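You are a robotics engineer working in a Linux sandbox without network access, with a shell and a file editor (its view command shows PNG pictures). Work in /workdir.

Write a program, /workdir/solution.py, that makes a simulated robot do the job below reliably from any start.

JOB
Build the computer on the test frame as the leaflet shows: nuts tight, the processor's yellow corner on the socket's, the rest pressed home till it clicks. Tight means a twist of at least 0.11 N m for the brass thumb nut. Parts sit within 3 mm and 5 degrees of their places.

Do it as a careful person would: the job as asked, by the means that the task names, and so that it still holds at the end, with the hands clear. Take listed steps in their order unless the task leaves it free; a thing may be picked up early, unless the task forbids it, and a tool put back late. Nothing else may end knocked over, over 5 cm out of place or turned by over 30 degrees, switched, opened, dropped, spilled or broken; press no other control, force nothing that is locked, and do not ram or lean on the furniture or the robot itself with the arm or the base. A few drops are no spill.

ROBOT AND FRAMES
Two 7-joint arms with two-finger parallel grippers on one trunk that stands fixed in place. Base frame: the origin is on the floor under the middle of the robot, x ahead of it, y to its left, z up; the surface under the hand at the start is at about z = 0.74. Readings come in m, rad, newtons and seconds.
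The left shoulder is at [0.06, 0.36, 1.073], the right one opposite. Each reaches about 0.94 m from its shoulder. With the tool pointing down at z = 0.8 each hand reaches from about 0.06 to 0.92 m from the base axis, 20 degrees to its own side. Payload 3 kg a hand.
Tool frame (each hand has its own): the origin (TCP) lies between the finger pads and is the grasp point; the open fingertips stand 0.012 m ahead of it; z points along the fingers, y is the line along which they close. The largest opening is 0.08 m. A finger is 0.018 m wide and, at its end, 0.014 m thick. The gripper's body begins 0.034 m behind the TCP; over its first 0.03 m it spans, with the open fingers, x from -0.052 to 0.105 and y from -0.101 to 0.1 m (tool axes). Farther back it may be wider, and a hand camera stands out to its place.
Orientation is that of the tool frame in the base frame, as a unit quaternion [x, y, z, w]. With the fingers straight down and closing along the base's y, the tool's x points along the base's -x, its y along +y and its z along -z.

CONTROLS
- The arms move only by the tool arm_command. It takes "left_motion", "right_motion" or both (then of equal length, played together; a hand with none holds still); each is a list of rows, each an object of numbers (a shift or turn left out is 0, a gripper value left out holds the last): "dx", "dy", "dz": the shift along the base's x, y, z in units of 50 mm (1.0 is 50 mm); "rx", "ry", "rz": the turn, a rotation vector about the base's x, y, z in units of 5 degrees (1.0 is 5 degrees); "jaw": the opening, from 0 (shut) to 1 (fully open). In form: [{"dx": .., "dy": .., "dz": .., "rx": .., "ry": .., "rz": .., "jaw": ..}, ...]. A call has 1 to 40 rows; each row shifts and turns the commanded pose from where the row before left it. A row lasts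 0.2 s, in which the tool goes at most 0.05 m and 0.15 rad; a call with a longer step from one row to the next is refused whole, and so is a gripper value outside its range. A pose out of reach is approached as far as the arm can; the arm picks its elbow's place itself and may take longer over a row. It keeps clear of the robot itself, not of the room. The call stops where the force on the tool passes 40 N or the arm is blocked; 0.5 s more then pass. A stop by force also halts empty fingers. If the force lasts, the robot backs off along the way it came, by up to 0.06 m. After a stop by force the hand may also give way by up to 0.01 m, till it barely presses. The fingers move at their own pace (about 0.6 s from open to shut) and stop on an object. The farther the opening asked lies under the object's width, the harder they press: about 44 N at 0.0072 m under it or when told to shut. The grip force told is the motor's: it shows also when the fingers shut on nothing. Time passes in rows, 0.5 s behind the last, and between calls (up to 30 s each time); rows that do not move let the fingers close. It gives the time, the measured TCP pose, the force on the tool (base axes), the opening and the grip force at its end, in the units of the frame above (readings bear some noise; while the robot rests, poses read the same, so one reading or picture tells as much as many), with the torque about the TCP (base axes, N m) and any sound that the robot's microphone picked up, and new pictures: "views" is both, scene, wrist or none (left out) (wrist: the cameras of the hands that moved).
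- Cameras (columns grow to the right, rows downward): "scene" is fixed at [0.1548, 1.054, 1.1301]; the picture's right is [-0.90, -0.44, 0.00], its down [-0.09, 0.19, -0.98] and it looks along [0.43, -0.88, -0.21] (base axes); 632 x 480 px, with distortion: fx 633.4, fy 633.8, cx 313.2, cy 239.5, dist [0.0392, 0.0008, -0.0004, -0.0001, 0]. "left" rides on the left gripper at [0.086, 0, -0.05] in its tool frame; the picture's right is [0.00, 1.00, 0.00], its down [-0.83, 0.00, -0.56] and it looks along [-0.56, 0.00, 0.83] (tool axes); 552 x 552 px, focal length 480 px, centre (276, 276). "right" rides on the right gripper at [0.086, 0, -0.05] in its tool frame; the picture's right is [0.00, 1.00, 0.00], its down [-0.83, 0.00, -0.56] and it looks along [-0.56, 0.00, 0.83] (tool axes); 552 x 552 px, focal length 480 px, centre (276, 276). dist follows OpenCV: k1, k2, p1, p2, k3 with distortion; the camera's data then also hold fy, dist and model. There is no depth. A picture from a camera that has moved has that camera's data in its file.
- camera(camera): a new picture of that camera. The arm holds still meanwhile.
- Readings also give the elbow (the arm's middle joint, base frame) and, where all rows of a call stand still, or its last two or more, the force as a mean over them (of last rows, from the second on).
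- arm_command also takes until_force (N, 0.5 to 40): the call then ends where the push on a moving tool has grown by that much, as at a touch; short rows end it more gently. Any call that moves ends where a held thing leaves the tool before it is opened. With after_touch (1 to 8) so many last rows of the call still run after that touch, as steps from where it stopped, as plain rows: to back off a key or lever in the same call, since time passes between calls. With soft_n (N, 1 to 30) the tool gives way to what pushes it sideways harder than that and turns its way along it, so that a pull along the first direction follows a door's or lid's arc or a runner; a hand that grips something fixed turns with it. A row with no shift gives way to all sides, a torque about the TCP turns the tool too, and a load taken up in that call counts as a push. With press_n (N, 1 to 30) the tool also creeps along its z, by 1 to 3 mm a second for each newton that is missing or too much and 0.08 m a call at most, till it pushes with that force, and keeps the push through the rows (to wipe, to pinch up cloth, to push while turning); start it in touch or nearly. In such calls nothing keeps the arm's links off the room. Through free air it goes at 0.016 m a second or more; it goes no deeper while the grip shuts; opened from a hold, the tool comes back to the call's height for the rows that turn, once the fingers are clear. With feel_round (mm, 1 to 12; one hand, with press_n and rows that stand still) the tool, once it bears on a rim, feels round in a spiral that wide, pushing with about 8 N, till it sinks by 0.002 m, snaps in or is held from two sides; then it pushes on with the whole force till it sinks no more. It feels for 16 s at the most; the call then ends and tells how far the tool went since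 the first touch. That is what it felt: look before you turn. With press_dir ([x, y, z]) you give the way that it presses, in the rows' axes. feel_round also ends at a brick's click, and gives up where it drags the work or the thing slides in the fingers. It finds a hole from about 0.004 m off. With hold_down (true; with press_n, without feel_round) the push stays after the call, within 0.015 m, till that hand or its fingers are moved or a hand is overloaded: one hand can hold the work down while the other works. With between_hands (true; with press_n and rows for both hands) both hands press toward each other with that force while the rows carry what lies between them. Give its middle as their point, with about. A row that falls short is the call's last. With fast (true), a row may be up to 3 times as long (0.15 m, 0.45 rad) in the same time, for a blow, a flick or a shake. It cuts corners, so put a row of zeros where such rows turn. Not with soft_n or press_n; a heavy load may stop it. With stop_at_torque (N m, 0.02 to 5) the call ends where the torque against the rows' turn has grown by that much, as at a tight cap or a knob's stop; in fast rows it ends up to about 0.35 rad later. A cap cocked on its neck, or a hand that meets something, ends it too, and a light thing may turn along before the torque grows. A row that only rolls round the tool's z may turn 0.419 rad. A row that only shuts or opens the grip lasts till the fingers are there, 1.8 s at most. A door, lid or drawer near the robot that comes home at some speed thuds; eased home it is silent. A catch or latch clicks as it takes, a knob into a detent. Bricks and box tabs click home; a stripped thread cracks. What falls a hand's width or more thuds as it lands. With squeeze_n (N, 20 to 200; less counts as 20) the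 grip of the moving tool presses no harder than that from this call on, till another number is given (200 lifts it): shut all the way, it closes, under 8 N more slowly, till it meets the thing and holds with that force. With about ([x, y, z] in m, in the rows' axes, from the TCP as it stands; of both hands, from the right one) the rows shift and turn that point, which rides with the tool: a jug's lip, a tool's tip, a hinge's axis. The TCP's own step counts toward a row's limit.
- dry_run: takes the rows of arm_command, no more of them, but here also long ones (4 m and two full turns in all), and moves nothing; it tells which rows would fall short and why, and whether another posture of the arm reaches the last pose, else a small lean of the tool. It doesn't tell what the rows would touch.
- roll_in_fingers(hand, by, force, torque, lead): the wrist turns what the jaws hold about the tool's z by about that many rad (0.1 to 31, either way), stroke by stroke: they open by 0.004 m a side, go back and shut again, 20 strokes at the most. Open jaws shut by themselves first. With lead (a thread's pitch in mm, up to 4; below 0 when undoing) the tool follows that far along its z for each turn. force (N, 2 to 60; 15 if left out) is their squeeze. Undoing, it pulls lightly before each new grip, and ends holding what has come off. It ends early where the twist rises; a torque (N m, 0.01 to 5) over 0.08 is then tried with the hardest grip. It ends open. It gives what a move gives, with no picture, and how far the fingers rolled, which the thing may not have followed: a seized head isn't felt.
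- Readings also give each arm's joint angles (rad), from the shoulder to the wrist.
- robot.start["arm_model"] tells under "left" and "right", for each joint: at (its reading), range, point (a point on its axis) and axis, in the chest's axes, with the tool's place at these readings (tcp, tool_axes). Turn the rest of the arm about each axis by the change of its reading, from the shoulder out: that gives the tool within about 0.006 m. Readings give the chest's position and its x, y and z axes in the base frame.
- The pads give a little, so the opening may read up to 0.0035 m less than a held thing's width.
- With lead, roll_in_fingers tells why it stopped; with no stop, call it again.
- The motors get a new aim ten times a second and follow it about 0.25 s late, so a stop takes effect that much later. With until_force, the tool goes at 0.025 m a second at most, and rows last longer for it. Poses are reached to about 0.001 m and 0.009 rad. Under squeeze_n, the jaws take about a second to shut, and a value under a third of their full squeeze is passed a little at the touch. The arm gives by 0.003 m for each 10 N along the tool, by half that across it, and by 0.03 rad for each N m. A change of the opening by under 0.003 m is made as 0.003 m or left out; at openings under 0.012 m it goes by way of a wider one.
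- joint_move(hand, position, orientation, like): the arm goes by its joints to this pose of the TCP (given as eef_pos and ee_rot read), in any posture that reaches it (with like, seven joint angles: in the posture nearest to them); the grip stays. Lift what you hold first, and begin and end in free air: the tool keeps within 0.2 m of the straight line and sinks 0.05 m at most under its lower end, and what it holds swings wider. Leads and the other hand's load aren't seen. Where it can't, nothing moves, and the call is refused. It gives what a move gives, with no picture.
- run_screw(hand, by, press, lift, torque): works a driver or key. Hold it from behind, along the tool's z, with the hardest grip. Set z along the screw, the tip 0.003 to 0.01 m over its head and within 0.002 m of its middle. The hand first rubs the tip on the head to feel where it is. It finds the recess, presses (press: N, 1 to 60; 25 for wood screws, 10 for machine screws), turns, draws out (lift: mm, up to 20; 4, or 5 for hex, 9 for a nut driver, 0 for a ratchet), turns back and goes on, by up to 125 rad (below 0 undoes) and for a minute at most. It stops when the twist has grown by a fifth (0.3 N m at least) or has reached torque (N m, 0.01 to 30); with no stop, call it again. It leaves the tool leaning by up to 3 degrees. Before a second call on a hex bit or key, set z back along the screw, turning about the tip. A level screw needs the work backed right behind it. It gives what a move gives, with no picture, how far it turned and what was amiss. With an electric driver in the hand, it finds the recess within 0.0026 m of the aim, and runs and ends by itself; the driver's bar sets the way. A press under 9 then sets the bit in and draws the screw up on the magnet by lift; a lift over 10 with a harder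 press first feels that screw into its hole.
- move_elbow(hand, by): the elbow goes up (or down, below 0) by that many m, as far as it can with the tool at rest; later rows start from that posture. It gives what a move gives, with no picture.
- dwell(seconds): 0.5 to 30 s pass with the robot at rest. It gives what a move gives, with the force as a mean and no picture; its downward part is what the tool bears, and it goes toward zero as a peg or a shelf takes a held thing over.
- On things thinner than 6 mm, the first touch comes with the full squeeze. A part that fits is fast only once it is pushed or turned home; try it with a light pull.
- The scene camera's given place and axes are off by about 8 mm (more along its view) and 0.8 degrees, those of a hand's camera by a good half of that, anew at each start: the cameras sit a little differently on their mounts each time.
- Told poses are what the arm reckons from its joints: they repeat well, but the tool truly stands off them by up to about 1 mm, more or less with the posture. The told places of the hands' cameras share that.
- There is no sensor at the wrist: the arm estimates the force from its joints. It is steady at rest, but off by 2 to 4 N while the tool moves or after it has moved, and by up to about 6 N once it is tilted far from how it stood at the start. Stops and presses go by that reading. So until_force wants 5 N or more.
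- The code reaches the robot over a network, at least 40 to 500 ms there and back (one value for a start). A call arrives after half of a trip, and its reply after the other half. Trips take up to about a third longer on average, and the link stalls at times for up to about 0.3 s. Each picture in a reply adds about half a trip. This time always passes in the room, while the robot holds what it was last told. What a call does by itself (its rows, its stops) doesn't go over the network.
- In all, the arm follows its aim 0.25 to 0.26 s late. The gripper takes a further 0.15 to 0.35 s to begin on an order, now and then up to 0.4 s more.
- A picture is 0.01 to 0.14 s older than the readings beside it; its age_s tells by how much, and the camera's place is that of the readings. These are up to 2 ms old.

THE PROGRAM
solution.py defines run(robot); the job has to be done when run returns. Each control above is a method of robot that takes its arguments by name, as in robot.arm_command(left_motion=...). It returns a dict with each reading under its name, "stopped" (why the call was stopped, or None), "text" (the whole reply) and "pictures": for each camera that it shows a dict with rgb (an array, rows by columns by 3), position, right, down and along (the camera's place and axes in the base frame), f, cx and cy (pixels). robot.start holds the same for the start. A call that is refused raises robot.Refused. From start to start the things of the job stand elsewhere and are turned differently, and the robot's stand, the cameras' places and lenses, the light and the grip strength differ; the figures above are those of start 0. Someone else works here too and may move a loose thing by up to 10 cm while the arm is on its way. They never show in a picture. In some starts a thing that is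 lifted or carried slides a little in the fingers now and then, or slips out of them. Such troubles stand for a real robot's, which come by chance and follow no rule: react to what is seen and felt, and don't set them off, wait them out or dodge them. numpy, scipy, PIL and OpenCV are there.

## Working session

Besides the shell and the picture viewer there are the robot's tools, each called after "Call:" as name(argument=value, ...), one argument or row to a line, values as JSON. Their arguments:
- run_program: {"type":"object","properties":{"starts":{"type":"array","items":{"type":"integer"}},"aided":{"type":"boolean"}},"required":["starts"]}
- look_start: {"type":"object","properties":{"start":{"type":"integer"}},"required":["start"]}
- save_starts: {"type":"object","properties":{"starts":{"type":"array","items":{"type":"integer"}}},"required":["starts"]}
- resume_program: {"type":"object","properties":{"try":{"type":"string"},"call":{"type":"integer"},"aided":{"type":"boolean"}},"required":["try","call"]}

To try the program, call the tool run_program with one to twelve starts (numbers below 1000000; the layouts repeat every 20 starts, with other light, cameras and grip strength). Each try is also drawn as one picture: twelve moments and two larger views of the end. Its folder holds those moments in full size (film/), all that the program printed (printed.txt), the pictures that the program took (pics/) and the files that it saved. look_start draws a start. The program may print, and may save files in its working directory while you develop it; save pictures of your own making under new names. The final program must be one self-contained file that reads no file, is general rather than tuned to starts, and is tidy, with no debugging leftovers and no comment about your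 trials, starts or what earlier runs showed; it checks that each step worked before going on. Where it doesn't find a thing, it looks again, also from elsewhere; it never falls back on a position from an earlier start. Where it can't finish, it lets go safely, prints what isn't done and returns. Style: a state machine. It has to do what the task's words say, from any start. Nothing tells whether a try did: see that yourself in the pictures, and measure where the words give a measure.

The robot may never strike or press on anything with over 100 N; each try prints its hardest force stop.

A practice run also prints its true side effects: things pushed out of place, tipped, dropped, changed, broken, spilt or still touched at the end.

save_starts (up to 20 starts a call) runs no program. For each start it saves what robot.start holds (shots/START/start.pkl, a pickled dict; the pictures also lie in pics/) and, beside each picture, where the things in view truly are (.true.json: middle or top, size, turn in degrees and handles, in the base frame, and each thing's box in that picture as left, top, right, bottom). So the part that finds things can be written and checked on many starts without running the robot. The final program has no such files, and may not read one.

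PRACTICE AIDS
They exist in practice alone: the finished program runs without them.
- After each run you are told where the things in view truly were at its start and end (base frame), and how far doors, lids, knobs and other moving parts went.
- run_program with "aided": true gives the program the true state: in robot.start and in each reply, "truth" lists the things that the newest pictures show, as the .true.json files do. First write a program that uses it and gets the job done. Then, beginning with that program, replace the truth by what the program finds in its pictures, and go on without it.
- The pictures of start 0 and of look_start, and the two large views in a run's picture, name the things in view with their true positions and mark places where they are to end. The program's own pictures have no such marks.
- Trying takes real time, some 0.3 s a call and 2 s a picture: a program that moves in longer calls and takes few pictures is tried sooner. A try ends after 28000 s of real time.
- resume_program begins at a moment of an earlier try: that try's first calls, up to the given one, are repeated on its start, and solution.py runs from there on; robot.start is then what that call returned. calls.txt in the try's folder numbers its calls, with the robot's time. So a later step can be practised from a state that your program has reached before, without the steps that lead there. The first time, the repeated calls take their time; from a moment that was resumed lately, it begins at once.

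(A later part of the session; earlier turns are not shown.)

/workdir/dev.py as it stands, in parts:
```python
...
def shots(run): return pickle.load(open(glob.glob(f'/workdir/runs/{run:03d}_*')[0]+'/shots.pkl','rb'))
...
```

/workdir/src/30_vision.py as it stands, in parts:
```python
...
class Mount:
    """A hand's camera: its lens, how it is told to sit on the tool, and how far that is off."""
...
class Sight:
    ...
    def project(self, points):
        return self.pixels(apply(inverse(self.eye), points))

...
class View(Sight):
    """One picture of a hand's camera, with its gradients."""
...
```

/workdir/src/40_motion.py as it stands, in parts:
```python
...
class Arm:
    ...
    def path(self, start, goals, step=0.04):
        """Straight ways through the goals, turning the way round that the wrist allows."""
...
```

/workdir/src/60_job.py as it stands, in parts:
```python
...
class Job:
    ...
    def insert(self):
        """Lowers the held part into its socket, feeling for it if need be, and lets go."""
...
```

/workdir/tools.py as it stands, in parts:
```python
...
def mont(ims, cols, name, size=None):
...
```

```bash
cd /workdir && cat src/60_job.py
```

```text
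# ---------------------------------------------------------------- the job

ATTEMPTS = 6
SURVEY_SPOTS = [(0.48, 0.25), (0.48, -0.05), (0.48, -0.38), (0.72, 0.0), (0.7, 0.3), (0.7, -0.35), (0.4, 0.55), (0.4, -0.62)]
CALIBRATION_VIEWS = [(0.0, 0, 30, 0.28), (0.06, 0, 0, 0.25), (-0.06, 0, 0, 0.25), (0.0, 60, 10, 0.22),
                     (0.0, 0, 0, 0.17), (0.0, -55, 10, 0.22), (0.0, -110, 15, 0.25)]
RUN_TORQUE, SNUG_TORQUE = 0.14, 0.2
PUSH_LIMIT = 34.0


class Job:
    """The state machine: each state is a method that returns the next state."""

    def __init__(self, robot):
        self.robot, self.bench = robot, Bench(robot)
        self.todo = [(kind, seat) for kind in PARTS for seat in kind.seats]
        self.base = self.part = self.arm = self.origin = self.last_seen = None
        self.attempts, self.fast = 0, False
        self.trouble = self.failed = None

    def run(self):
        state = State.SURVEY
        while state is not State.END:
            try:
                state = getattr(self, state.name.lower())()
            except (Trouble, self.robot.Refused) as trouble:
                self.trouble, self.failed = trouble, state
                self.attempts += 1
                state = State.RECOVER if self.attempts <= ATTEMPTS + 2 else State.END
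        self.report()

    @property
    def seat(self):
        return self.base.pose @ self.todo[0][1]

    # ------------------------------------------------------------ looking

    def take_stock(self, view, arm, kinds):
        """Follows the known things in a picture, forgets those that are gone and adds missing ones of these kinds."""
        bench = self.bench
        for thing in list(bench.things):
            others = bench.around(arm, thing)
            if thing is not arm.load and view.sees(thing.points, others).mean() > 0.7:
                if not follow(thing, view, others) and thing.kind not in FURNITURE and thing is not self.base:
                    bench.things.remove(thing)
        for kind in kinds:
            wanted = sum(kind is k for k, _ in self.todo) or kind in FURNITURE
            if len(bench.all(kind)) < wanted:
                found = detect(kind, view, bench.table, bench.around(arm))
                bench.things += found[:wanted - len(bench.all(kind))]

    def overlook(self, target, distance, kinds, lean=34.0, arm=None):
        """Takes stock of a spot with the hand that is nearer to it."""
        bench = self.bench
        for arm in [arm] if arm else sorted(bench.arms, key=lambda arm: np.linalg.norm(arm.shoulder - target)):
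            self.make_way(arm, target)
            tool = bench.vantage(arm, target, distance, lean=lean)
            if tool is not None:
                bench.travel(arm, tool, None if arm.load else FULL_OPENING)
                if not arm.load:
                    arm.untwist()
                return self.take_stock(arm.look(), arm, kinds)

    def make_way(self, arm, target):
        """Parks the other hand if it is near the target."""
        other = self.bench.other(arm)
        if (other.pose[1, 3] - target[1]) * other.sign < 0.4:
            self.bench.park(other, target)

    def calibrate(self, arm):
        """Learns how the hand's camera sits, and the table's height, from pictures of the mainboard."""
        bench = self.bench
        board = self.base if self.base.kind is not FRAME else bench.all(BOARD)[0]
        self.make_way(arm, board.middle)
        views = []
        for aside, yaw, lean, distance in CALIBRATION_VIEWS:
            tool = bench.vantage(arm, board.pose[:3, 3] + [0, aside, 0], distance, yaw * arm.sign, lean)
            if tool is not None:
                bench.travel(arm, tool, FULL_OPENING)
                views.append(arm.look())
        if not calibrate(board, views):
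            raise Trouble("the mainboard is not where it was")
        arm.calibrated = True

    def examine(self, arm, thing, tool, opening):
        """Measures a thing from straight above it, then from where the hand comes down to the tool pose."""
        bench = self.bench
        bench.hover(arm, arm.viewpoint(thing.middle, 0.11 + 1.2 * thing.radius, tool[:3, :3], 18), opening)
        views, others = [arm.look()], bench.around(arm, thing)
        ray = thing.middle - views[0].eye[:3, 3]
        search(thing, views, level(7, 6) + sliding(ray, 4), spread(30, 30, 3, 0.2, 0.2, 30), others)
        if thing.support < RECOGNISED / 2:
            raise Trouble(f"the {thing.kind.name} is not where it was")
        bench.hover(arm, shifted(tool, way_out(tool) * 0.045), opening)
        views.append(arm.look())
        search(thing, views, sliding(ray, 12), UNTILTED, others)
        tilted = Body(thing.shape, thing.pose)
        adjust([tilted], views, [FREE], others, reaches=(6, 5, 4, 3, 2, 1.5, 1.5))
        if tilted.support > thing.support + 0.05:
            thing.pose, thing.support, thing.weakest = tilted.pose, tilted.support, tilted.weakest
        if thing.weakest < RECOGNISED:
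            raise Trouble(f"the {thing.kind.name} is not where it was")
        return views

    def watch_load(self, arm, view):
        """Notes it if the held part has slid in the fingers."""
        part, axes = arm.load, view.tool[:3, :3]
        if not arm.holds(arm.hold.width):
            raise Trouble(f"the {part.kind.name} has slipped out")
        seen = Body(part.shape, view.tool @ arm.grip_seen)
        before = seen.points
        for millimetres, degrees in ((2, 2), (10, 15)):
            ranges = sliding(axes[:, 0], millimetres) + sliding(axes[:, 2], millimetres) + turning(axes[:, 1], degrees)
            if search(seen, [view], ranges, CLAMPED, axes=axes) > 0.7 * arm.grip_support:
                break
        if seen.support < RECOGNISED:
            raise Trouble(f"the {part.kind.name} lies askew in the fingers")
        if np.linalg.norm(seen.points - before, axis=1).max() > 0.8 * MM:
            now = inverse(view.tool) @ seen.pose
            arm.grip, arm.grip_seen = now @ inverse(arm.grip_seen) @ arm.grip, now
            part.pose = view.tool @ arm.grip

    def sight_base(self, arm, tool):
        """Measures the frame or board from the pose near the tool's where the load hides least of it."""
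        bench, places = self.bench, []
        for shift in product((-0.05, 0, 0.05, 0.1), (-0.15, -0.1, -0.05, 0, 0.05, 0.1, 0.15), (0.07, 0.11, 0.15, 0.2)):
            place = shifted(tool, turn("z", tool_yaw(tool)) @ shift)
            seen = Sight(place, arm.mount, arm.opening).sees(self.base.points[::5], [Body(arm.load.shape, place @ arm.grip)])
            places.append((2 * shift[2] + 0.5 * np.hypot(*shift[:2]) - seen.mean(), len(places), place))
        free = (place for _, _, place in sorted(places) if arm.reaches(place) and bench.room(arm, place) > TRAVEL_GAP)
        bench.hover(arm, next(free, raised(tool, 0.1)))
        view = arm.look()
        self.watch_load(arm, view)
        if search(self.base, [view], level(8, 2.5), spread(30, 30, 1, 0.1, 0.1, 30), bench.around(arm, self.base)) < RECOGNISED:
            raise Trouble("the test frame is not where it was")
        return view

    # ------------------------------------------------------------ handling

    def grasp(self, option):
        """Closes the fingers on the part and works out how it sits in them."""
        arm, hold, part = option.arm, option.hold, self.part
        self.examine(arm, part, part.pose @ hold.pose, option.opening)
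        tool = part.pose @ hold.pose
        arm.move(shifted(tool, way_out(tool) * 0.035))
        arm.settle(shifted(tool, way_out(tool) * 0.035))
        arm.move(tool, step=0.005, until_force=7)
        arm.settle(tool)
        arm.set_jaws(0)
        view = arm.look()
        if not arm.holds(hold.width):
            raise Trouble(f"the fingers did not get the {part.kind.name}")
        felt = difference(inverse(view.tool) @ part.pose @ hold.pose, np.eye(4)) * [1, 0, 1, 0, 1, 0]
        seen = Body(part.shape, view.tool @ nudged(np.eye(4), felt) @ inverse(hold.pose))
        adjust([seen], [view], [CLAMPED], axes=view.tool[:3, :3])
        arm.grip_seen, arm.grip_support = inverse(view.tool) @ seen.pose, seen.support
        felt += difference(arm.grip_seen @ hold.pose, np.eye(4)) * [0, 1, 0, 1, 0, 1]
        arm.load, arm.hold, arm.grip = part, hold, nudged(np.eye(4), felt) @ inverse(hold.pose)
        self.arm = arm

    def release(self, arm, opening, way=None):
        """Opens the fingers and draws them off."""
        arm.load = None
        arm.set_jaws(opening)
        way = way_out(arm.pose) if way is None else way
        arm.move(shifted(arm.aim, way * 0.035), step=0.01)

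    def free_arc(self, arm, place, opening):
        """The highest yaw and the width of the widest arc, up to half a turn, through which the hand can roll."""
        yaws = arm.azimuth(place) - 45 * arm.sign + np.arange(-WRIST_TRAVEL + 7, WRIST_TRAVEL, 5)
        bodies = self.bench.fixed(self.part)
        runs, run = [], 0
        for yaw in yaws:
            tool = pose(place[:3, 3], facing(yaw))
            room = [gaps(hand_shape(opening).solids, tool, b).min() - 7 * MM * (b in self.bench.all(LEAFLET)) for b in bodies]
            run = run + 1 if min(room) > 0.5 * MM else 0
            runs.append((min(run - 1, 34) * 5, -abs(arm.wrist(tool) - 85), yaw))
        width, _, yaw = max(runs)
        if width < 20:
            raise Trouble("there is no room to turn the nut")
        return yaw, width

    # ------------------------------------------------------------ states

    def survey(self):
        """Finds the frame, trays and leaflet from high up, then the parts in the trays."""
        bench = self.bench
        for spot in SURVEY_SPOTS:
            if not all(bench.all(kind) for kind in FURNITURE):
                self.overlook(np.r_[spot, bench.table], 0.5, FURNITURE, lean=20)
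        if not bench.all(FRAME):
            raise Trouble("the test frame is not to be found")
        self.base = bench.all(FRAME)[0]
        self.base.pose = self.base.pose @ offset(yaw=-90 * round((heading(self.base.pose[:3, 0]) + 90) / 90))
        for tray, kinds in ((BOARD_TRAY, PARTS[:2]), (PARTS_TRAY, PARTS[2:])):
            for thing in bench.all(tray):
                self.overlook(thing.pose[:3, 3], 0.4, kinds)
        bench.ground = TABLE
        return State.CHOOSE

    def choose(self):
        """Ticks off the step that is done and takes up the next."""
        bench = self.bench
        if self.part:
            kind, seat = self.todo.pop(0)
            bench.things.remove(self.part)
            if kind is BOARD:
                shape, self.base.pose = joined(BOARD.shape, FRAME.shape, inverse(seat)), self.part.pose
            else:
                shape = joined(self.base.shape, kind.shape, seat)
            self.base.shape, self.base.kind = shape, replace(BOARD, name="computer", shape=shape, support=0, seats=())
        self.part, self.last_seen, self.attempts, bench.whim = None, None, 0, 0.0
        return State.FIND if self.todo else State.FINISH

    def find(self):
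        """Looks for the step's part: where it was, round there, then all over the table."""
        bench, kind = self.bench, self.todo[0][0]
        spots = [thing.middle for thing in sorted(bench.all(kind), key=lambda thing: apart(thing.pose, self.seat))]
        if self.last_seen is not None:
            spots += [self.last_seen + [*shift, 0] for shift in ((0, 0), (0, 0.12), (0, -0.12))]
        spots += [thing.pose[:3, 3] for thing in bench.all(BOARD_TRAY) + bench.all(PARTS_TRAY) + [self.base]]
        for spot in spots + SURVEY_SPOTS:
            target = np.r_[spot[:2], bench.table]
            self.overlook(target, 0.32, [kind])
            near = [thing for thing in bench.all(kind) if apart(thing.pose, pose(target)) < 0.17]
            if near:
                self.part = min(near, key=lambda thing: apart(thing.pose, pose(target)))
                self.last_seen, self.fast = self.part.middle, False
                return State.PICK
        raise Trouble(f"the {kind.name} is not to be found")

    def pick(self):
        bench, part = self.bench, self.part
        option, sequel = bench.plan(part, self.seat)
        if option.cost == np.inf:
            raise Trouble(f"no hand can get at the {part.kind.name}")
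        for arm in bench.arms if sequel is State.HAND_OVER else [option.arm]:
            if not arm.calibrated:
                self.calibrate(arm)
                return State.FIND
        self.make_way(option.arm, self.seat[:3, 3])
        self.make_way(option.arm, part.middle)
        self.grasp(option)
        self.origin = part.pose
        option.arm.move(raised(option.arm.aim, 0.02), step=0.005)
        return sequel

    def hand_over(self):
        """Shows a part that lay on its side upright to the other hand, which takes it from above."""
        bench, giver, part = self.bench, self.arm, self.part
        option = bench.meeting(giver, giver.hold, part, self.seat)
        if option.cost == np.inf:
            return State.SET_ASIDE
        goal = option.place @ inverse(giver.grip)
        bench.park(option.arm, goal[:3, 3])
        bench.travel(giver, pose(goal[:3, 3], facing(tool_yaw(goal))))
        bench.travel(giver, goal)
        self.watch_load(giver, giver.look())
        self.grasp(option)
        self.release(giver, giver.hold.width + 10 * MM, -giver.pose[:3, 2])
        giver.move(shifted(giver.aim, -0.2 * giver.pose[:3, 2]))
        bench.park(giver, self.seat[:3, 3])
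        self.origin = None
        return State.INSERT

    def set_aside(self):
        """Lays the held part down: in its holder if it needs one, else where there is room."""
        bench, arm, part = self.bench, self.arm, self.part
        if part.kind in (MEMORY, CARD) and self.origin is not None:
            option = bench.option(arm, arm.hold, self.origin, part)
        else:
            option = bench.free_place(arm, part)
        if option.cost == np.inf:
            raise Trouble(f"there is no place to lay the {part.kind.name} down")
        goal = raised(option.place @ inverse(arm.grip), 0.015)
        self.make_way(arm, goal[:3, 3])
        bench.travel(arm, goal)
        arm.settle(goal)
        arm.press(5)
        self.release(arm, option.opening)
        self.last_seen = part.middle
        self.attempts += 1
        return State.FIND if self.attempts <= ATTEMPTS else State.FINISH

    def insert(self):
        """Lowers the held part into its socket, feeling for it if need be, and lets go."""
        bench, arm, part = self.bench, self.arm, self.part
        kind = part.kind
        option = bench.seating(arm, arm.hold, part, self.seat)
        if option.cost == np.inf:
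            return State.SET_ASIDE
        on_base = inverse(self.base.pose) @ option.place

        def goal(height):
            return raised(self.base.pose @ on_base @ inverse(arm.grip), height * MM)

        def height():
            return (part.pose[2, 3] - self.seat[2, 3]) / MM

        far = self.sight_base(arm, goal(0))
        bench.hover(arm, goal(kind.rim + 30))
        arm.move(goal(kind.rim + 12), step=0.005, until_force=7)
        near = arm.look()
        self.watch_load(arm, near)
        again = Body(self.base.shape, self.base.pose)
        if search(again, [near], level(2, 0.5), RESTING, bench.around(arm, self.base)) < RECOGNISED / 2:
            raise Trouble("the test frame is not where it was")
        adjust([self.base], [far, near], [spread(30, 30, 1, 0.1, 0.1, 30)], bench.around(arm, self.base))
        arm.move(goal(kind.rim + 5))
        arm.settle(goal(kind.rim + 5), apply(arm.grip, part.shape.points[::5]), 0.35 * MM)
        arm.clicked = False
        arm.press(5)
        if height() > max(kind.rim - 3, 1.6):
            arm.press(8, rows=3, feel_round=min(2 + self.attempts, 4))
        if height() > max(kind.rim - 1, 2):
            raise Trouble(f"the {kind.name} does not go in")
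        self.fast = arm.clicked
        self.release(arm, option.opening)
        return State.INSPECT

    def inspect(self):
        """Checks by eye that the part is in its socket, and at the end that it is right down."""
        bench, arm, part = self.bench, self.arm, self.part
        kind = part.kind
        tool = pose(part.middle + UP * 0.015, facing(tool_yaw(arm.pose)))
        views = self.examine(arm, part, tool, FULL_OPENING)
        if kind is not BOARD:
            search(self.base, views, level(3, 1), spread(30, 30, 1, 0.1, 0.1, 30), bench.around(arm, self.base))
        error = inverse(self.seat) @ part.pose
        askew = 0 if kind is NUT else abs(wrap(heading(error[:3, 0]), 360 / kind.turns))
        home = self.fast or kind.fixing is State.CHOOSE
        if np.linalg.norm(error[:2, 3]) > 2.5 * MM or askew > 4 or tilt(error) > (2.5 if home else 6):
            raise Trouble(f"the {kind.name} sits askew")
        if error[2, 3] > (1.4 if home else kind.rim + 1.5) * MM:
            raise Trouble(f"the {kind.name} sits too high")
        return State.CHOOSE if home else kind.fixing

    def screw(self):
        """Runs the nut down stroke by stroke till the torque rises, then snugs it."""
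        arm, opening = self.arm, 25 * MM
        centre = raised(self.part.pose, 20.5 * MM)
        yaw, arc = self.free_arc(arm, raised(self.seat, 20.5 * MM), opening)
        self.bench.hover(arm, pose(centre[:3, 3] + UP * 0.03, facing(yaw)), opening)
        arm.settle(pose(centre[:3, 3] + UP * 0.03, facing(yaw)))
        arm.move(pose(centre[:3, 3], facing(yaw)), step=0.005, until_force=7)

        def stroke(angle, torque):
            height = max(centre[2, 3] - rolled / (2 * np.pi) * THREAD_LEAD * MM, self.seat[2, 3] + 20.5 * MM)
            arm.move(pose([*centre[:2, 3], height], facing(yaw)))
            return arm.roll(angle, torque)

        rolled = 0.0
        while not self.fast and rolled < 70:
            angle, tight = stroke(np.radians(arc), RUN_TORQUE)
            rolled += max(angle, 0.5)
            if tight:
                stroke(min(np.radians(arc), 1.2), SNUG_TORQUE)
                self.fast = stroke(min(np.radians(arc), 0.6), RUN_TORQUE)[1]
        self.release(arm, opening)
        if not self.fast:
            raise Trouble("the thumb nut does not get tight")
        self.part.pose = self.seat
        return State.INSPECT

    def push(self):
        """Bears down on the part with shut fingertips, a little more each time, till it clicks."""
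        bench, arm, part = self.bench, self.arm, self.part
        tips = raised(part.pose @ offset(*part.kind.top), 12 * MM)[:3, 3]
        tools = [pose(tips, facing(heading(self.base.pose[:3, 0]) + yaw)) for yaw in (0, 90, 180, 270)]

        def awkward(tool):
            room = [gaps(hand_shape(0).solids, raised(tool, -2 * MM), body, UP * 0.04) for body in bench.fixed(part)]
            return crowding(np.concatenate(room)) + abs(arm.wrist(tool) - arm.wrist(arm.pose)) / 900

        tool = min(filter(arm.reaches, tools), key=awkward)
        bench.hover(arm, raised(tool, 0.025), 0.0)
        arm.set_jaws(0)
        arm.move(raised(tool, 3 * MM), step=0.01)
        arm.settle(raised(tool, 3 * MM))
        for _ in range(30):
            if not arm.play([raised(arm.aim, -1.5 * MM)] * 2, views="none") or arm.clicked or arm.force[2] > PUSH_LIMIT:
                break
        part.pose = raised(part.pose, min(arm.pose[2, 3] - tips[2], 0))
        self.fast = arm.clicked
        arm.move(raised(arm.pose, 0.03))
        if not self.fast:
            raise Trouble(f"the {part.kind.name} does not click")
        return State.INSPECT

    def recover(self):
        """Gets the hands free, sees where things stand and decides where to take the step up again."""
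        bench = self.bench
        bench.whim = 0.2 * self.attempts
        for arm in bench.arms:
            if arm.load and not arm.holds(arm.hold.width):
                self.last_seen = arm.load.middle
                bench.things.remove(arm.load)
                arm.load = None
            if bench.room(arm, arm.pose) < TRAVEL_GAP and tilt(arm.pose) > 130:
                if not arm.load:
                    arm.set_jaws(arm.opening + 8 * MM)
                arm.move(raised(arm.aim, 0.04), step=0.01)
        holder = next((arm for arm in bench.arms if arm.load), None)
        if self.attempts > ATTEMPTS:
            return State.SET_ASIDE if holder and self.failed is not State.SET_ASIDE else State.FINISH
        if self.base is None:
            return State.SURVEY
        if self.failed in (State.INSERT, State.INSPECT):
            self.overlook(self.base.pose[:3, 3], 0.38, [self.todo[0][0]])
        if holder:
            if self.attempts % 3 == 0:
                return State.SET_ASIDE
            return State.HAND_OVER if abs(holder.hold.pose[2, 2]) < 0.4 else State.INSERT
        if self.failed is State.SCREW or self.failed is State.PUSH and self.attempts % 2:
            return State.INSPECT
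        if self.fast:
            return State.INSPECT if self.attempts < 3 else State.CHOOSE
        return State.FIND

    def finish(self):
        """Takes both hands clear."""
        for arm in self.bench.arms:
            self.bench.park(arm, self.base.pose[:3, 3])
        return State.END

    def report(self):
        if self.todo:
            print(f"Not done: {', '.join(kind.name for kind, _ in self.todo)}. Last trouble: {self.trouble}.")
        else:
            print("The computer is built.")


def run(robot):
    Job(robot).run()
```

```bash
cd /workdir && cat dev.py live.py ed.py lg.sh last.sh tools.py fd.py; cat truth.py | head -60
```

```text
import pickle, sys, glob, time, re
for f in sorted(glob.glob('/workdir/src/*.py')):
    exec(compile(open(f).read(),f,'exec'))
class Rec:
    """Development only: logs every call and keeps the pictures."""
    def __init__(s,robot):
        s._r=robot; s.start=robot.start; s.Refused=robot.Refused; s.shots=[]; s.f=open('log.txt','w'); s.n=0; s.tag=''; s.strict=True; s.h='left'; s.w={h:robot.start.get(h+'_grip_width') for h in('left','right')}
    def log(s,*a): print(*a,file=s.f,flush=True)
    def __getattr__(s,name):
        fn=getattr(s._r,name)
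        def call(**k):
            try: rep=fn(**k)
            except s._r.Refused as e:
                s.log('REFUSED',name,str(e)[:300]); raise
            s.n+=1
            for h in s.w: s.w[h]=rep.get(h+'_grip_width',s.w[h])
            h=k.get('hand') or k.get('camera') or ('left' if 'left_motion' in k else 'right' if 'right_motion' in k else s.h); s.h=h
            opts={a:(b if not a.endswith('motion') else len(b)) for a,b in k.items() if a not in('hand','camera')}
            ex=[l[:260] for l in rep['text'].split('\n') if not l.startswith(('left_','right_','chest','time','left joints','right joints','pictures','truth','stops so far'))]
            if 'truth' in rep: s.truth=rep['truth']
            if name=='camera': s.log(f'#{s.n} camera {h}')
            elif k.get('views')=='wrist':
                p=dict(rep['pictures'][h]); p.update(hand=h,width=s.w[h],tag=s.tag,truth=rep.get('truth'),call=s.n,tool=pose(rep[h+'_eef_pos'],Rotation.from_quat(rep[h+'_ee_rot']).as_matrix())); s.shots.append(p)
                s.log(f'#{s.n} shot {len(s.shots)-1} {h} {s.tag}')
            elif name=='dry_run': s.log(f'#{s.n} dry',rep['text'][:160].replace('\n',' | '))
            else:
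                R=Rotation.from_quat(rep[h+'_ee_rot']).as_matrix()@DOWN
                e=Rotation.from_matrix(R).as_euler('ZYX',degrees=True)
                s.log(f"#{s.n} t={rep['time']:.0f} {h[0]} {name[:4]} {' '.join(f'{a[-6:]}={b:.3g}' if isinstance(b,float) else f'{a[-6:]}={b}' for a,b in opts.items())} | {' '.join(f'{x*1e3:.1f}' for x in rep[h+'_eef_pos'])} ypr {e[0]:.1f} {e[1]:.1f} {e[2]:.1f} F {rep[h+'_force']} T {rep[h+'_wrist_torque']} w {rep[h+'_grip_width']*1e3:.1f}/{rep[h+'_grip_force']:.0f}",*ex)
            if s.strict and 'passed its limit' in rep['text']: raise SystemError('force stop')
            return rep
        return call
    def save(s): pickle.dump(s.shots,open('shots.pkl','wb'))
def fmt(T): return ' '.join(f'{x*1e3:.2f}' for x in T[:3,3])+' / '+' '.join(f'{x:.2f}' for x in Rotation.from_matrix(T[:3,:3]).as_euler('ZYX',degrees=True))
def fd(t): return ' '.join(f'{x*1e3:.2f}' for x in t[:3])+' / '+' '.join(f'{x:.2f}' for x in np.degrees(t[3:]))
def main(fn):
    def run(robot):
        r=Rec(robot)
        try: fn(r)
        except SystemError as e: r.log('ABORT',e)
        finally: r.save()
    return run

def views_of(S,mount): return [View(s,s['tool'],mount,s['width']) for s in S]
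def shots(run): return pickle.load(open(glob.glob(f'/workdir/runs/{run:03d}_*')[0]+'/shots.pkl','rb'))
import warnings; warnings.filterwarnings('ignore',message='Gimbal')
"""Development harness: the program of src/ with logging, and optionally the practice aid as its finder."""
import dev, traceback, time
from dev import *
G=dev.__dict__
NAMES={'test frame':'test frame','mainboard':'mainboard','thumb nut':'brass thumb nut','processor':'processor','chipset cooler':'copper chipset cooler','heat sink':'processor heat sink','fan':'processor fan','power module':'yellow power module','memory module':'red memory module','graphics card':'purple graphics card','mainboard tray':'black mainboard tray','component tray':'beige component tray','leaflet':'computer leaflet'}
R=[None]; J=[None]
def log(*a): R[0].log(*a)
def truth_poses(kind,truth):
    out=[]
    for t in truth or []:
        if t['name']!=NAMES[kind.name]: continue
        c=np.array(t['centre']); lo,hi=kind.shape.solids[:,0].min(0),kind.shape.solids[:,1].max(0); mid=(lo+hi)/2
        if kind is LEAFLET:
            Rm=turn('z',t['yaw']); out.append([pose(np.r_[c[:2],.74]+Rm@[0,-.0965,0]+Rm@turn('x',63.2)@[0,.1485,0],Rm@turn('x',63.2))]); continue
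        if t['tilt']<30: Rs=[turn('z',t['yaw'])]
        else: Rs=[turn('z',t['yaw']+k)@ON_SIDE for k in(0,90,180,270)]
        Ts=[pose(c-Rm@mid,Rm) for Rm in Rs]
        if kind in FURNITURE:
            for T in Ts: T[2,3]=.74
        out.append(Ts)
    return out
def aided_detect(kind,view,table,others):
    found=[]
    for Ts in truth_poses(kind,R[0].truth):
        fits=[Thing(kind,T) for T in Ts]
        if any(getattr(o,'kind',0) is kind and np.linalg.norm(o.middle-fits[0].middle)<.015 for o in others): continue
        if len(fits)>1 or kind not in FURNITURE:
            for f in fits: follow(f,view,others)
        found.append(max(fits,key=lambda f:f.support))
    return found
def nm(b): return getattr(getattr(b,'kind',None),'name','') or next((k.name for k in PARTS+FURNITURE if k.shape is b.shape),'base')
def harness(aided=False,before=None,verbose=1):
    if aided: G['detect']=aided_detect
    det=G['detect']
    def detect(kind,view,*a,**k):
        t=time.time(); f=det(kind,view,*a,**k); log('    detect',kind.name,[(fmt(b.pose),round(float(b.support),2)) for b in f],f'{time.time()-t:.1f}s'); return f
    G['detect']=detect
    srch=G['search']
    def search(body,views,*a,**k):
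        p=body.pose; t=time.time(); s=srch(body,views,*a,**k); who=sys._getframe(1).f_code.co_name
        if who not in('follow','calibrate','detect') or s<.35 and who=='follow': log(f'    {who} {nm(body)} {len(views)}v {s:.2f}{f"/{body.weakest:.2f}" if len(views)>1 else ""} @ {fmt(body.pose)} d {fd(difference(body.pose,p))} {time.time()-t:.1f}s')
        return s
    G['search']=search
    cal=G['calibrate']
    def calibrate(body,views,*a,**k):
        ok=cal(body,views,*a,**k); log('    calibrated',ok,len(views),round(body.support,2),fmt(body.pose),'mount',fd(difference(views[0].mount.error,np.eye(4)))); return ok
    G['calibrate']=calibrate
    def wrapm(cls,name,pre=None,post=None):
        fn=getattr(cls,name)
        def w(self,*a,**k):
            if pre: pre(self,*a,**k)
            try: out=fn(self,*a,**k)
            except Trouble as e:
                if name.upper() in State.__members__: log('!! TROUBLE',name,e)
                raise
            if post: post(self,out,*a,**k)
            return out
        setattr(cls,name,w)
    def pre(name):
        def f(j):
            R[0].tag=f"{name}:{j.todo[0][0].name if j.todo else ''}"; log('==',R[0].tag,f'try {j.attempts} real {time.time()-T0:.0f} call {R[0].n}')
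            if name in('find','pick','insert','screw','push','hand_over','survey','inspect'): checkpoint(j,name)
        return f
    def rel(j,out=None,*a):
        if j.part is not None: log('    on seat',j.part.kind.name,fmt(inverse(j.seat)@j.part.pose),round(float(j.part.support),2))
    for st in State:
        if st is not State.END: wrapm(Job,st.name.lower(),pre(st.name.lower()),rel if st is State.INSPECT else None)
    def opt(o): return f'{o.cost:.2f} {o.arm.side} hold {fmt(o.hold.pose@pose(rotation=DOWN))} open {o.opening*1e3:.1f} yaw {tool_yaw(o.place@o.hold.pose):.0f}' if o.cost<np.inf else 'none'
    wrapm(Bench,'plan',post=lambda b,out,*a:log('    plan',opt(out[0]),out[1].name))
    wrapm(Arm,'press',post=lambda a,out,*x,**k:rel(J[0]))
    wrapm(Arm,'settle',post=lambda a,out,goal,*x:log('    settled',fd(difference(goal,a.pose))))
    wrapm(Job,'grasp',post=lambda j,out,o:log('    grip',fd(difference(o.arm.grip@o.hold.pose,np.eye(4))),'seen',fd(difference(o.arm.grip_seen@o.hold.pose,np.eye(4))),round(float(o.arm.grip_support),2)))
    wrapm(Job,'free_arc',post=lambda j,out,*a:log('    arc',out))
    T0=time.time()
    def checkpoint(j,name):
        import io
        kinds={id(k):('K',i) for i,k in enumerate(PARTS+FURNITURE)}
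        class P(pickle.Pickler):
            def persistent_id(s,o): return ('R',0) if o is R[0] else kinds.get(id(o))
        f=open(f'ck{R[0].n+R[0].base:04d}.pkl','wb'); pics=[a.picture for a in j.bench.arms]
        for a in j.bench.arms: a.picture=None
        P(f).dump((j,name)); f.close()
        for a,p in zip(j.bench.arms,pics): a.picture=p
    def run(robot,resume=None):
        r=R[0]=Rec(robot); r.strict=False; r.base=0; r.truth=robot.start.get('truth')
        try:
            if resume:
                class U(pickle.Unpickler):
                    def persistent_load(s,p): return r if p[0]=='R' else (PARTS+FURNITURE)[p[1]]
                path=glob.glob(f'/workdir/runs/{resume[0]:03d}_*/ck{resume[1]:04d}.pkl')[0]; r.base=resume[1]
                j,name=U(open(path,'rb')).load(); J[0]=j
                if before: name=before(j) or name
                first=[State[name.upper()]]; survey=Job.survey
                Job.survey=lambda s:first.pop() if first else survey(s)
            else:
                j=J[0]=Job(r)
                if before: before(j)
            j.run()
        except SystemError as e: log('ABORT',e)
        except Exception: log(traceback.format_exc())
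        finally: r.save(); log('END',f'real {time.time()-T0:.0f}')
    return run
def sub(p,*pairs):
    import glob
    p=glob.glob('/workdir/src/'+p+'*.py')[0] if p.isdigit() else p
    s=open(p).read()
    for a,b in zip(pairs[::2],pairs[1::2]):
        assert s.count(a)==1,(p,a,s.count(a)); s=s.replace(a,b)
    open(p,'w').write(s)
def between(p,a,b,new):
    import glob
    p=glob.glob('/workdir/src/'+p+'*.py')[0] if p.isdigit() else p
    s=open(p).read(); i=s.index(a); j=s.index(b,i+1) if b else len(s); open(p,'w').write(s[:i]+new+s[j:])
#!/bin/bash
# the log without the robot calls, save for remarkable ones
d=$1; [ -d "$d" ] || d=$(ls -d /workdir/runs/$(printf %03d $((10#${1:-0})))_* 2>/dev/null); [ -d "$d" ] || d=$(/workdir/last.sh)
grep -E '^[^#]|stopped|heard|reach|REFUSED|feel' $d/log.txt | sed -E 's/ T \[[^]]*\]//' | cut -c1-${2:-230}
ls -d /workdir/runs/*/ | tail -${1:-1} | head -1
import numpy as np, cv2, pickle, json
from PIL import Image
def mont(ims, cols, name, size=None):
    ims=[np.asarray(Image.open(i).convert('RGB')) if isinstance(i,str) else i for i in ims]
    if size: ims=[cv2.resize(i,size,interpolation=cv2.INTER_AREA if size[0]<i.shape[1] else cv2.INTER_CUBIC) for i in ims]
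    h=max(i.shape[0] for i in ims); w=max(i.shape[1] for i in ims)
    rows=(len(ims)+cols-1)//cols
    M=np.zeros((rows*h,cols*w,3),np.uint8)
    for k,i in enumerate(ims):
        M[k//cols*h:k//cols*h+i.shape[0],k%cols*w:k%cols*w+i.shape[1]]=i
    Image.fromarray(M).save(name)
from dev import *
from tools import *
def draw(view,bodies,zoom=2,crop=None,others=(),at=None):
    im=cv2.resize(view.rgb,None,fx=zoom,fy=zoom,interpolation=cv2.INTER_CUBIC); allp=[]
    for b in bodies:
        P=apply(b.pose,b.shape.points); s=view.sees(P,list(bodies)+list(others)); u=(view.project(P[s])+0.5)*zoom-0.5; allp.append(u)
        for x,y in u: cv2.circle(im,(int(round(x*16)),int(round(y*16))),14,(255,0,255),-1,cv2.LINE_AA,4)
    if crop:
        u=np.concatenate(allp); c=((u.min(0)+u.max(0))/2).astype(int) if len(u) else np.array([276*zoom]*2)
        if at is not None: c=((view.project(np.array([at]))[0]+.5)*zoom).astype(int)
        c=np.clip(c,crop//2,552*zoom-crop//2); im=im[c[1]-crop//2:c[1]+crop//2,c[0]-crop//2:c[0]+crop//2]
    return im
src=open('/workdir/fitdims.py').read(); exec(src[src.index('def dims'):])
from tools import *
import sys
def load(i):
    T=[]
    for c in ['scene','left','right']:
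        for t in json.load(open(f'shots/{i}/pics/000_{c}.true.json'))['things']:
            if not any(u['name']==t['name'] and u['centre']==t['centre'] for u in T): T.append(t)
    return T
if __name__=='__main__':
  for i in range(20):
    T=load(i)
    tr=[t for t in T if t['name'].startswith('beige')]
    bt=[t for t in T if t['name'].startswith('black')]
    print('--',i,[(t['name'][:5],t['centre'][:2],t['yaw']) for t in tr+bt], set(k for t in T for k in t)-{'name','centre','size','yaw','tilt','foot_top_z','box'})
    s=''
    for t in T:
        ref=bt if t['name'] in('mainboard','brass thumb nut') else tr
        if 'tray' in t['name'] or 'frame' in t['name'] or not ref: continue
        a=np.radians(ref[0]['yaw']); R=np.array([[np.cos(a),np.sin(a)],[-np.sin(a),np.cos(a)]])
        p=R@(np.array(t['centre'][:2])-ref[0]['centre'][:2])
        s+=f"{t['name'].split()[-1][:4]}({p[0]*1e3:.0f},{p[1]*1e3:.0f},{(t['yaw']-ref[0]['yaw']+180)%360-180:.0f},t{t['tilt']}) "
    print(s)
    print([t for t in T if 'yellow' in t['name']])
```

```bash
cd /workdir && ./lg.sh 24 200 | grep -v "settled\|follow\|detect" | sed -n 100,220p
```

```text
    plan 0.86 right hold 0.00 0.00 20.50 / 180.00 0.00 0.00 open 28.0 yaw 89 INSERT
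    calibrated True 7 0.56 428.03 -23.47 765.26 / -85.38 0.07 -0.07 mount -0.31 2.60 -1.65 / 0.10 0.59 -0.25
== find:thumb nut try 1 real 918 call 267
== pick:thumb nut try 1 real 925 call 270
    plan 0.98 left hold 0.00 0.00 20.50 / 0.00 0.00 0.00 open 28.0 yaw -91 INSERT
    examine thumb nut 1v 0.67 @ 510.60 -96.20 762.95 / -91.14 0.20 -0.15 d -0.23 -2.09 0.52 / -0.00 -0.00 0.07 0.1s
    examine thumb nut 2v 0.37/0.11 @ 510.55 -96.11 763.53 / -91.00 0.20 -0.16 d -0.06 0.08 0.58 / 0.00 0.00 0.14 0.0s
!! TROUBLE pick the thumb nut is not where it was
== recover:thumb nut try 2 real 936 call 275
== find:thumb nut try 2 real 936 call 275
== pick:thumb nut try 2 real 944 call 278
    plan 1.14 left hold 0.00 0.00 20.50 / 0.00 0.00 0.00 open 28.0 yaw -91 INSERT
    examine thumb nut 1v 0.74 @ 511.02 -96.20 762.76 / -88.17 0.20 -0.16 d 0.12 -2.38 -0.77 / 0.00 -0.00 2.83 0.1s
    examine thumb nut 2v 0.38/0.37 @ 511.34 -94.09 769.94 / -88.44 0.21 -0.16 d 0.32 2.11 7.18 / 0.00 0.00 -0.26 0.0s
    grip -0.05 -0.30 -0.66 / -0.05 -0.20 -0.01 seen -3.18 -0.30 1.84 / -0.05 -2.20 -0.01 0.73
== insert:thumb nut try 2 real 962 call 288
    watch_load thumb nut 1v 0.72 @ 407.03 -56.60 832.27 / -85.21 -2.51 -0.01 d 0.03 -0.87 -0.34 / -1.20 -0.09 -0.00 0.0s
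    sight_base computer 1v 0.68 @ 427.96 -23.40 765.49 / -85.17 0.32 0.01 d 0.67 0.13 0.23 / 0.07 -0.09 0.14 0.4s
    watch_load thumb nut 1v 0.83 @ 511.74 -97.66 784.75 / -85.05 -1.93 0.06 d -0.01 -0.33 -0.18 / -0.38 -0.02 -0.00 0.0s
    insert base 1v 0.48 @ 427.82 -23.78 765.46 / -85.53 0.22 -0.32 d -0.14 -0.38 -0.02 / -0.12 0.32 -0.35 0.1s
    on seat thumb nut 0.15 0.68 11.56 / 0.13 0.17 0.14 0.49
#296 t=917 l arm_ motion=3 ress_n=8 ss_dir=[0, 0, -1] _round=4 | 512.0 -92.2 790.7 ypr -85.1 0.6 0.1 F [0.9, -2.4, -0.1] w 15.1/26 the left tool went since the first touch: [-0.0001, 0.0022, -0.0058] 
    on seat thumb nut -1.75 0.84 5.75 / 0.13 0.01 0.13 0.49
== inspect:thumb nut try 2 real 986 call 298
    examine thumb nut 1v 0.70 @ 511.39 -95.31 763.40 / -87.86 0.36 0.15 d -0.36 -3.16 -7.46 / 0.00 0.00 -2.81 0.1s
    examine thumb nut 2v 0.41/0.11 @ 511.31 -95.39 763.18 / -87.66 0.36 0.15 d -0.08 -0.09 -0.22 / 0.00 0.00 0.19 0.0s
!! TROUBLE inspect the thumb nut is not where it was
== recover:thumb nut try 3 real 993 call 303
== find:thumb nut try 3 real 1002 call 307
== pick:thumb nut try 3 real 1005 call 309
    plan 1.34 left hold 0.00 0.00 20.50 / 0.00 0.00 0.00 open 28.0 yaw -87 INSERT
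    examine thumb nut 1v 0.71 @ 511.62 -95.47 763.03 / -81.30 0.37 0.15 d 0.17 -1.78 -0.14 / 0.00 0.00 6.16 0.1s
    examine thumb nut 2v 0.37/0.24 @ 511.58 -94.23 768.39 / -81.83 0.39 0.16 d -0.04 1.24 5.36 / 0.02 -0.01 -0.53 0.0s
    grip 0.51 -0.15 -0.27 / 0.01 0.14 0.00 seen -0.17 -0.15 -0.01 / 0.01 -3.08 0.00 0.39
== insert:thumb nut try 3 real 1025 call 320
#321 t=965 l arm_ motion=9 | 494.2 -87.3 855.9 ypr -82.6 1.2 2.2 F [1.1, -1.1, -1.0] w 0.0/20 stopped in row 4 (left hand): the held thing left the tool; the commanded pose is now the measured one
!! TROUBLE insert the left hand was stopped on its way
== recover:thumb nut try 4 real 1027 call 321
== find:thumb nut try 4 real 1035 call 325
== pick:thumb nut try 4 real 1038 call 327
    plan 0.97 left hold 0.00 0.00 20.50 / 45.00 0.00 0.00 open 28.0 yaw -57 INSERT
    examine thumb nut 1v 0.68 @ 514.42 -104.26 763.06 / -108.01 0.01 -0.01 d 1.20 -1.45 -6.99 / 0.01 -0.00 -6.01 0.1s
    examine thumb nut 2v 0.39/0.08 @ 514.45 -104.31 762.86 / -108.02 0.01 -0.01 d 0.02 -0.05 -0.20 / 0.00 -0.00 -0.01 0.0s
!! TROUBLE pick the thumb nut is not where it was
== recover:thumb nut try 5 real 1049 call 332
== find:thumb nut try 5 real 1049 call 332
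== pick:thumb nut try 5 real 1056 call 335
    plan 1.50 left hold 0.00 0.00 20.50 / 45.00 0.00 0.00 open 28.0 yaw -63 INSERT
    examine thumb nut 1v 0.76 @ 514.40 -104.29 763.23 / -114.05 0.02 -0.00 d 0.98 -1.96 0.37 / 0.00 -0.00 -6.03 0.1s
    examine thumb nut 2v 0.41/0.07 @ 514.37 -104.28 763.38 / -114.07 0.02 0.00 d -0.03 0.01 0.15 / 0.00 -0.00 -0.02 0.0s
!! TROUBLE pick the thumb nut is not where it was
== recover:thumb nut try 6 real 1068 call 340
== find:thumb nut try 6 real 1068 call 340
== pick:thumb nut try 6 real 1075 call 343
    plan 1.46 left hold 0.00 0.00 20.50 / 45.00 0.00 0.00 open 28.0 yaw -69 INSERT
    examine thumb nut 1v 0.74 @ 514.16 -104.62 762.78 / -114.05 0.02 -0.00 d 1.05 -1.97 -0.60 / 0.00 0.00 0.02 0.1s
    examine thumb nut 2v 0.36/0.31 @ 513.64 -102.80 769.63 / -113.92 0.04 -0.02 d -0.52 1.82 6.85 / 0.02 0.01 0.14 0.0s
    grip 0.14 -0.26 -0.18 / -0.07 0.04 -0.01 seen -2.79 -0.26 2.12 / -0.07 -1.79 -0.01 0.66
== insert:thumb nut try 6 real 1095 call 353
    watch_load thumb nut 1v 0.18 @ 409.28 -62.95 830.10 / -131.12 -3.76 3.38 d 0.10 0.06 -2.17 / -3.59 -0.22 0.01 0.0s
    watch_load thumb nut 1v 0.50 @ 409.14 -62.27 827.92 / -131.30 -6.11 5.78 d -0.14 0.68 -2.18 / -3.34 -0.25 0.02 0.1s
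    sight_base computer 1v 0.64 @ 433.46 -37.19 765.58 / -87.88 0.21 -0.09 d 2.66 -6.40 0.03 / 0.04 -0.09 -1.54 0.5s
    watch_load thumb nut 1v 0.62 @ 513.46 -118.76 783.38 / -132.69 -2.76 2.88 d -0.01 -2.93 -2.22 / -2.22 -0.13 0.02 0.0s
    insert base 1v 0.58 @ 432.40 -37.94 765.58 / -87.56 0.31 0.11 d -1.06 -0.74 -0.00 / 0.11 -0.20 0.32 0.0s
    on seat thumb nut -0.16 0.29 3.61 / -44.92 0.16 -0.01 0.52
== inspect:thumb nut try 6 real 1122 call 362
    examine thumb nut 1v 0.73 @ 513.13 -113.42 762.62 / -133.05 0.28 -0.23 d -0.21 -2.12 -6.30 / 0.00 -0.00 -0.27 0.1s
    examine thumb nut 2v 0.42/0.12 @ 513.10 -113.50 762.59 / -133.27 0.29 -0.23 d -0.03 -0.07 -0.03 / 0.00 -0.00 -0.23 0.0s
!! TROUBLE inspect the thumb nut is not where it was
== recover:thumb nut try 7 real 1129 call 367
== finish:thumb nut try 7 real 1129 call 367
END real 1135
```

```bash
cd /workdir && cat > tmp/a.py <<'E'
import sys; sys.path.insert(0,'/workdir')
from fd import *
S=shots(24)
print([(i,s['tag'][:12]) for i,s in enumerate(S) if 'nut' in s['tag']][:70])
ims=[]
for i,s in enumerate(S):
    if s['tag'] in('pick:thumb nut','inspect:thumb nut','insert:thumb nut') and len(ims)<24:
        m=Mount(s,s['tool']); v=View(s,s['tool'],m,s['width'])
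        N=[np.array(t['centre']) for t in s['truth'] if 'nut' in t['name']]
        if not N: continue
        c=min(N,key=lambda c:np.linalg.norm(c-s['tool'][:3,3]))
        u=v.project(c[None])[0].astype(int); d=np.linalg.norm(c-v.eye[:3,3]); r=int(480*.022/d)
        u=np.clip(u,r,552-r)
        im=cv2.resize(v.rgb[u[1]-r:u[1]+r,u[0]-r:u[0]+r],(250,250),interpolation=cv2.INTER_CUBIC)
        cv2.putText(im,f'{i} {s["tag"][:4]} {d*1e3:.0f}',(2,14),0,.5,(255,255,255)); ims.append(im)
mont(ims,6,'tmp/nuts.png')
E
python3 tmp/a.py
```

```text
[(20, 'find:thumb n'), (21, 'pick:thumb n'), (22, 'pick:thumb n'), (23, 'pick:thumb n'), (24, 'insert:thumb'), (25, 'insert:thumb'), (26, 'inspect:thum'), (27, 'inspect:thum'), (28, 'inspect:thum'), (29, 'inspect:thum'), (30, 'find:thumb n'), (31, 'pick:thumb n'), (32, 'pick:thumb n'), (33, 'pick:thumb n'), (34, 'insert:thumb'), (35, 'insert:thumb'), (36, 'inspect:thum'), (37, 'inspect:thum'), (38, 'inspect:thum'), (39, 'inspect:thum'), (40, 'find:thumb n'), (41, 'pick:thumb n'), (42, 'pick:thumb n'), (43, 'pick:thumb n'), (44, 'insert:thumb'), (45, 'insert:thumb'), (46, 'inspect:thum'), (47, 'inspect:thum'), (48, 'recover:thum'), (49, 'find:thumb n'), (50, 'pick:thumb n'), (51, 'pick:thumb n'), (52, 'pick:thumb n'), (53, 'pick:thumb n'), (54, 'pick:thumb n'), (55, 'pick:thumb n'), (56, 'pick:thumb n'), (57, 'find:thumb n'), (58, 'pick:thumb n'), (59, 'pick:thumb n'), (60, 'find:thumb n'), (61, 'pick:thumb n'), (62, 'pick:thumb n'), (63, 'pick:thumb n'), (64, 'insert:thumb'), (65, 'insert:thumb'), (66, 'inspect:thum'), (67, 'inspect:thum'), (68, 'recover:thum'), (69, 'find:thumb n'), (70, 'pick:thumb n'), (71, 'pick:thumb n'), (72, 'pick:thumb n'), (73, 'recover:thum'), (74, 'find:thumb n'), (75, 'pick:thumb n'), (76, 'pick:thumb n'),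 (77, 'find:thumb n'), (78, 'pick:thumb n'), (79, 'pick:thumb n'), (80, 'find:thumb n'), (81, 'pick:thumb n'), (82, 'pick:thumb n'), (83, 'pick:thumb n'), (84, 'insert:thumb'), (85, 'insert:thumb'), (86, 'inspect:thum'), (87, 'inspect:thum')]
```

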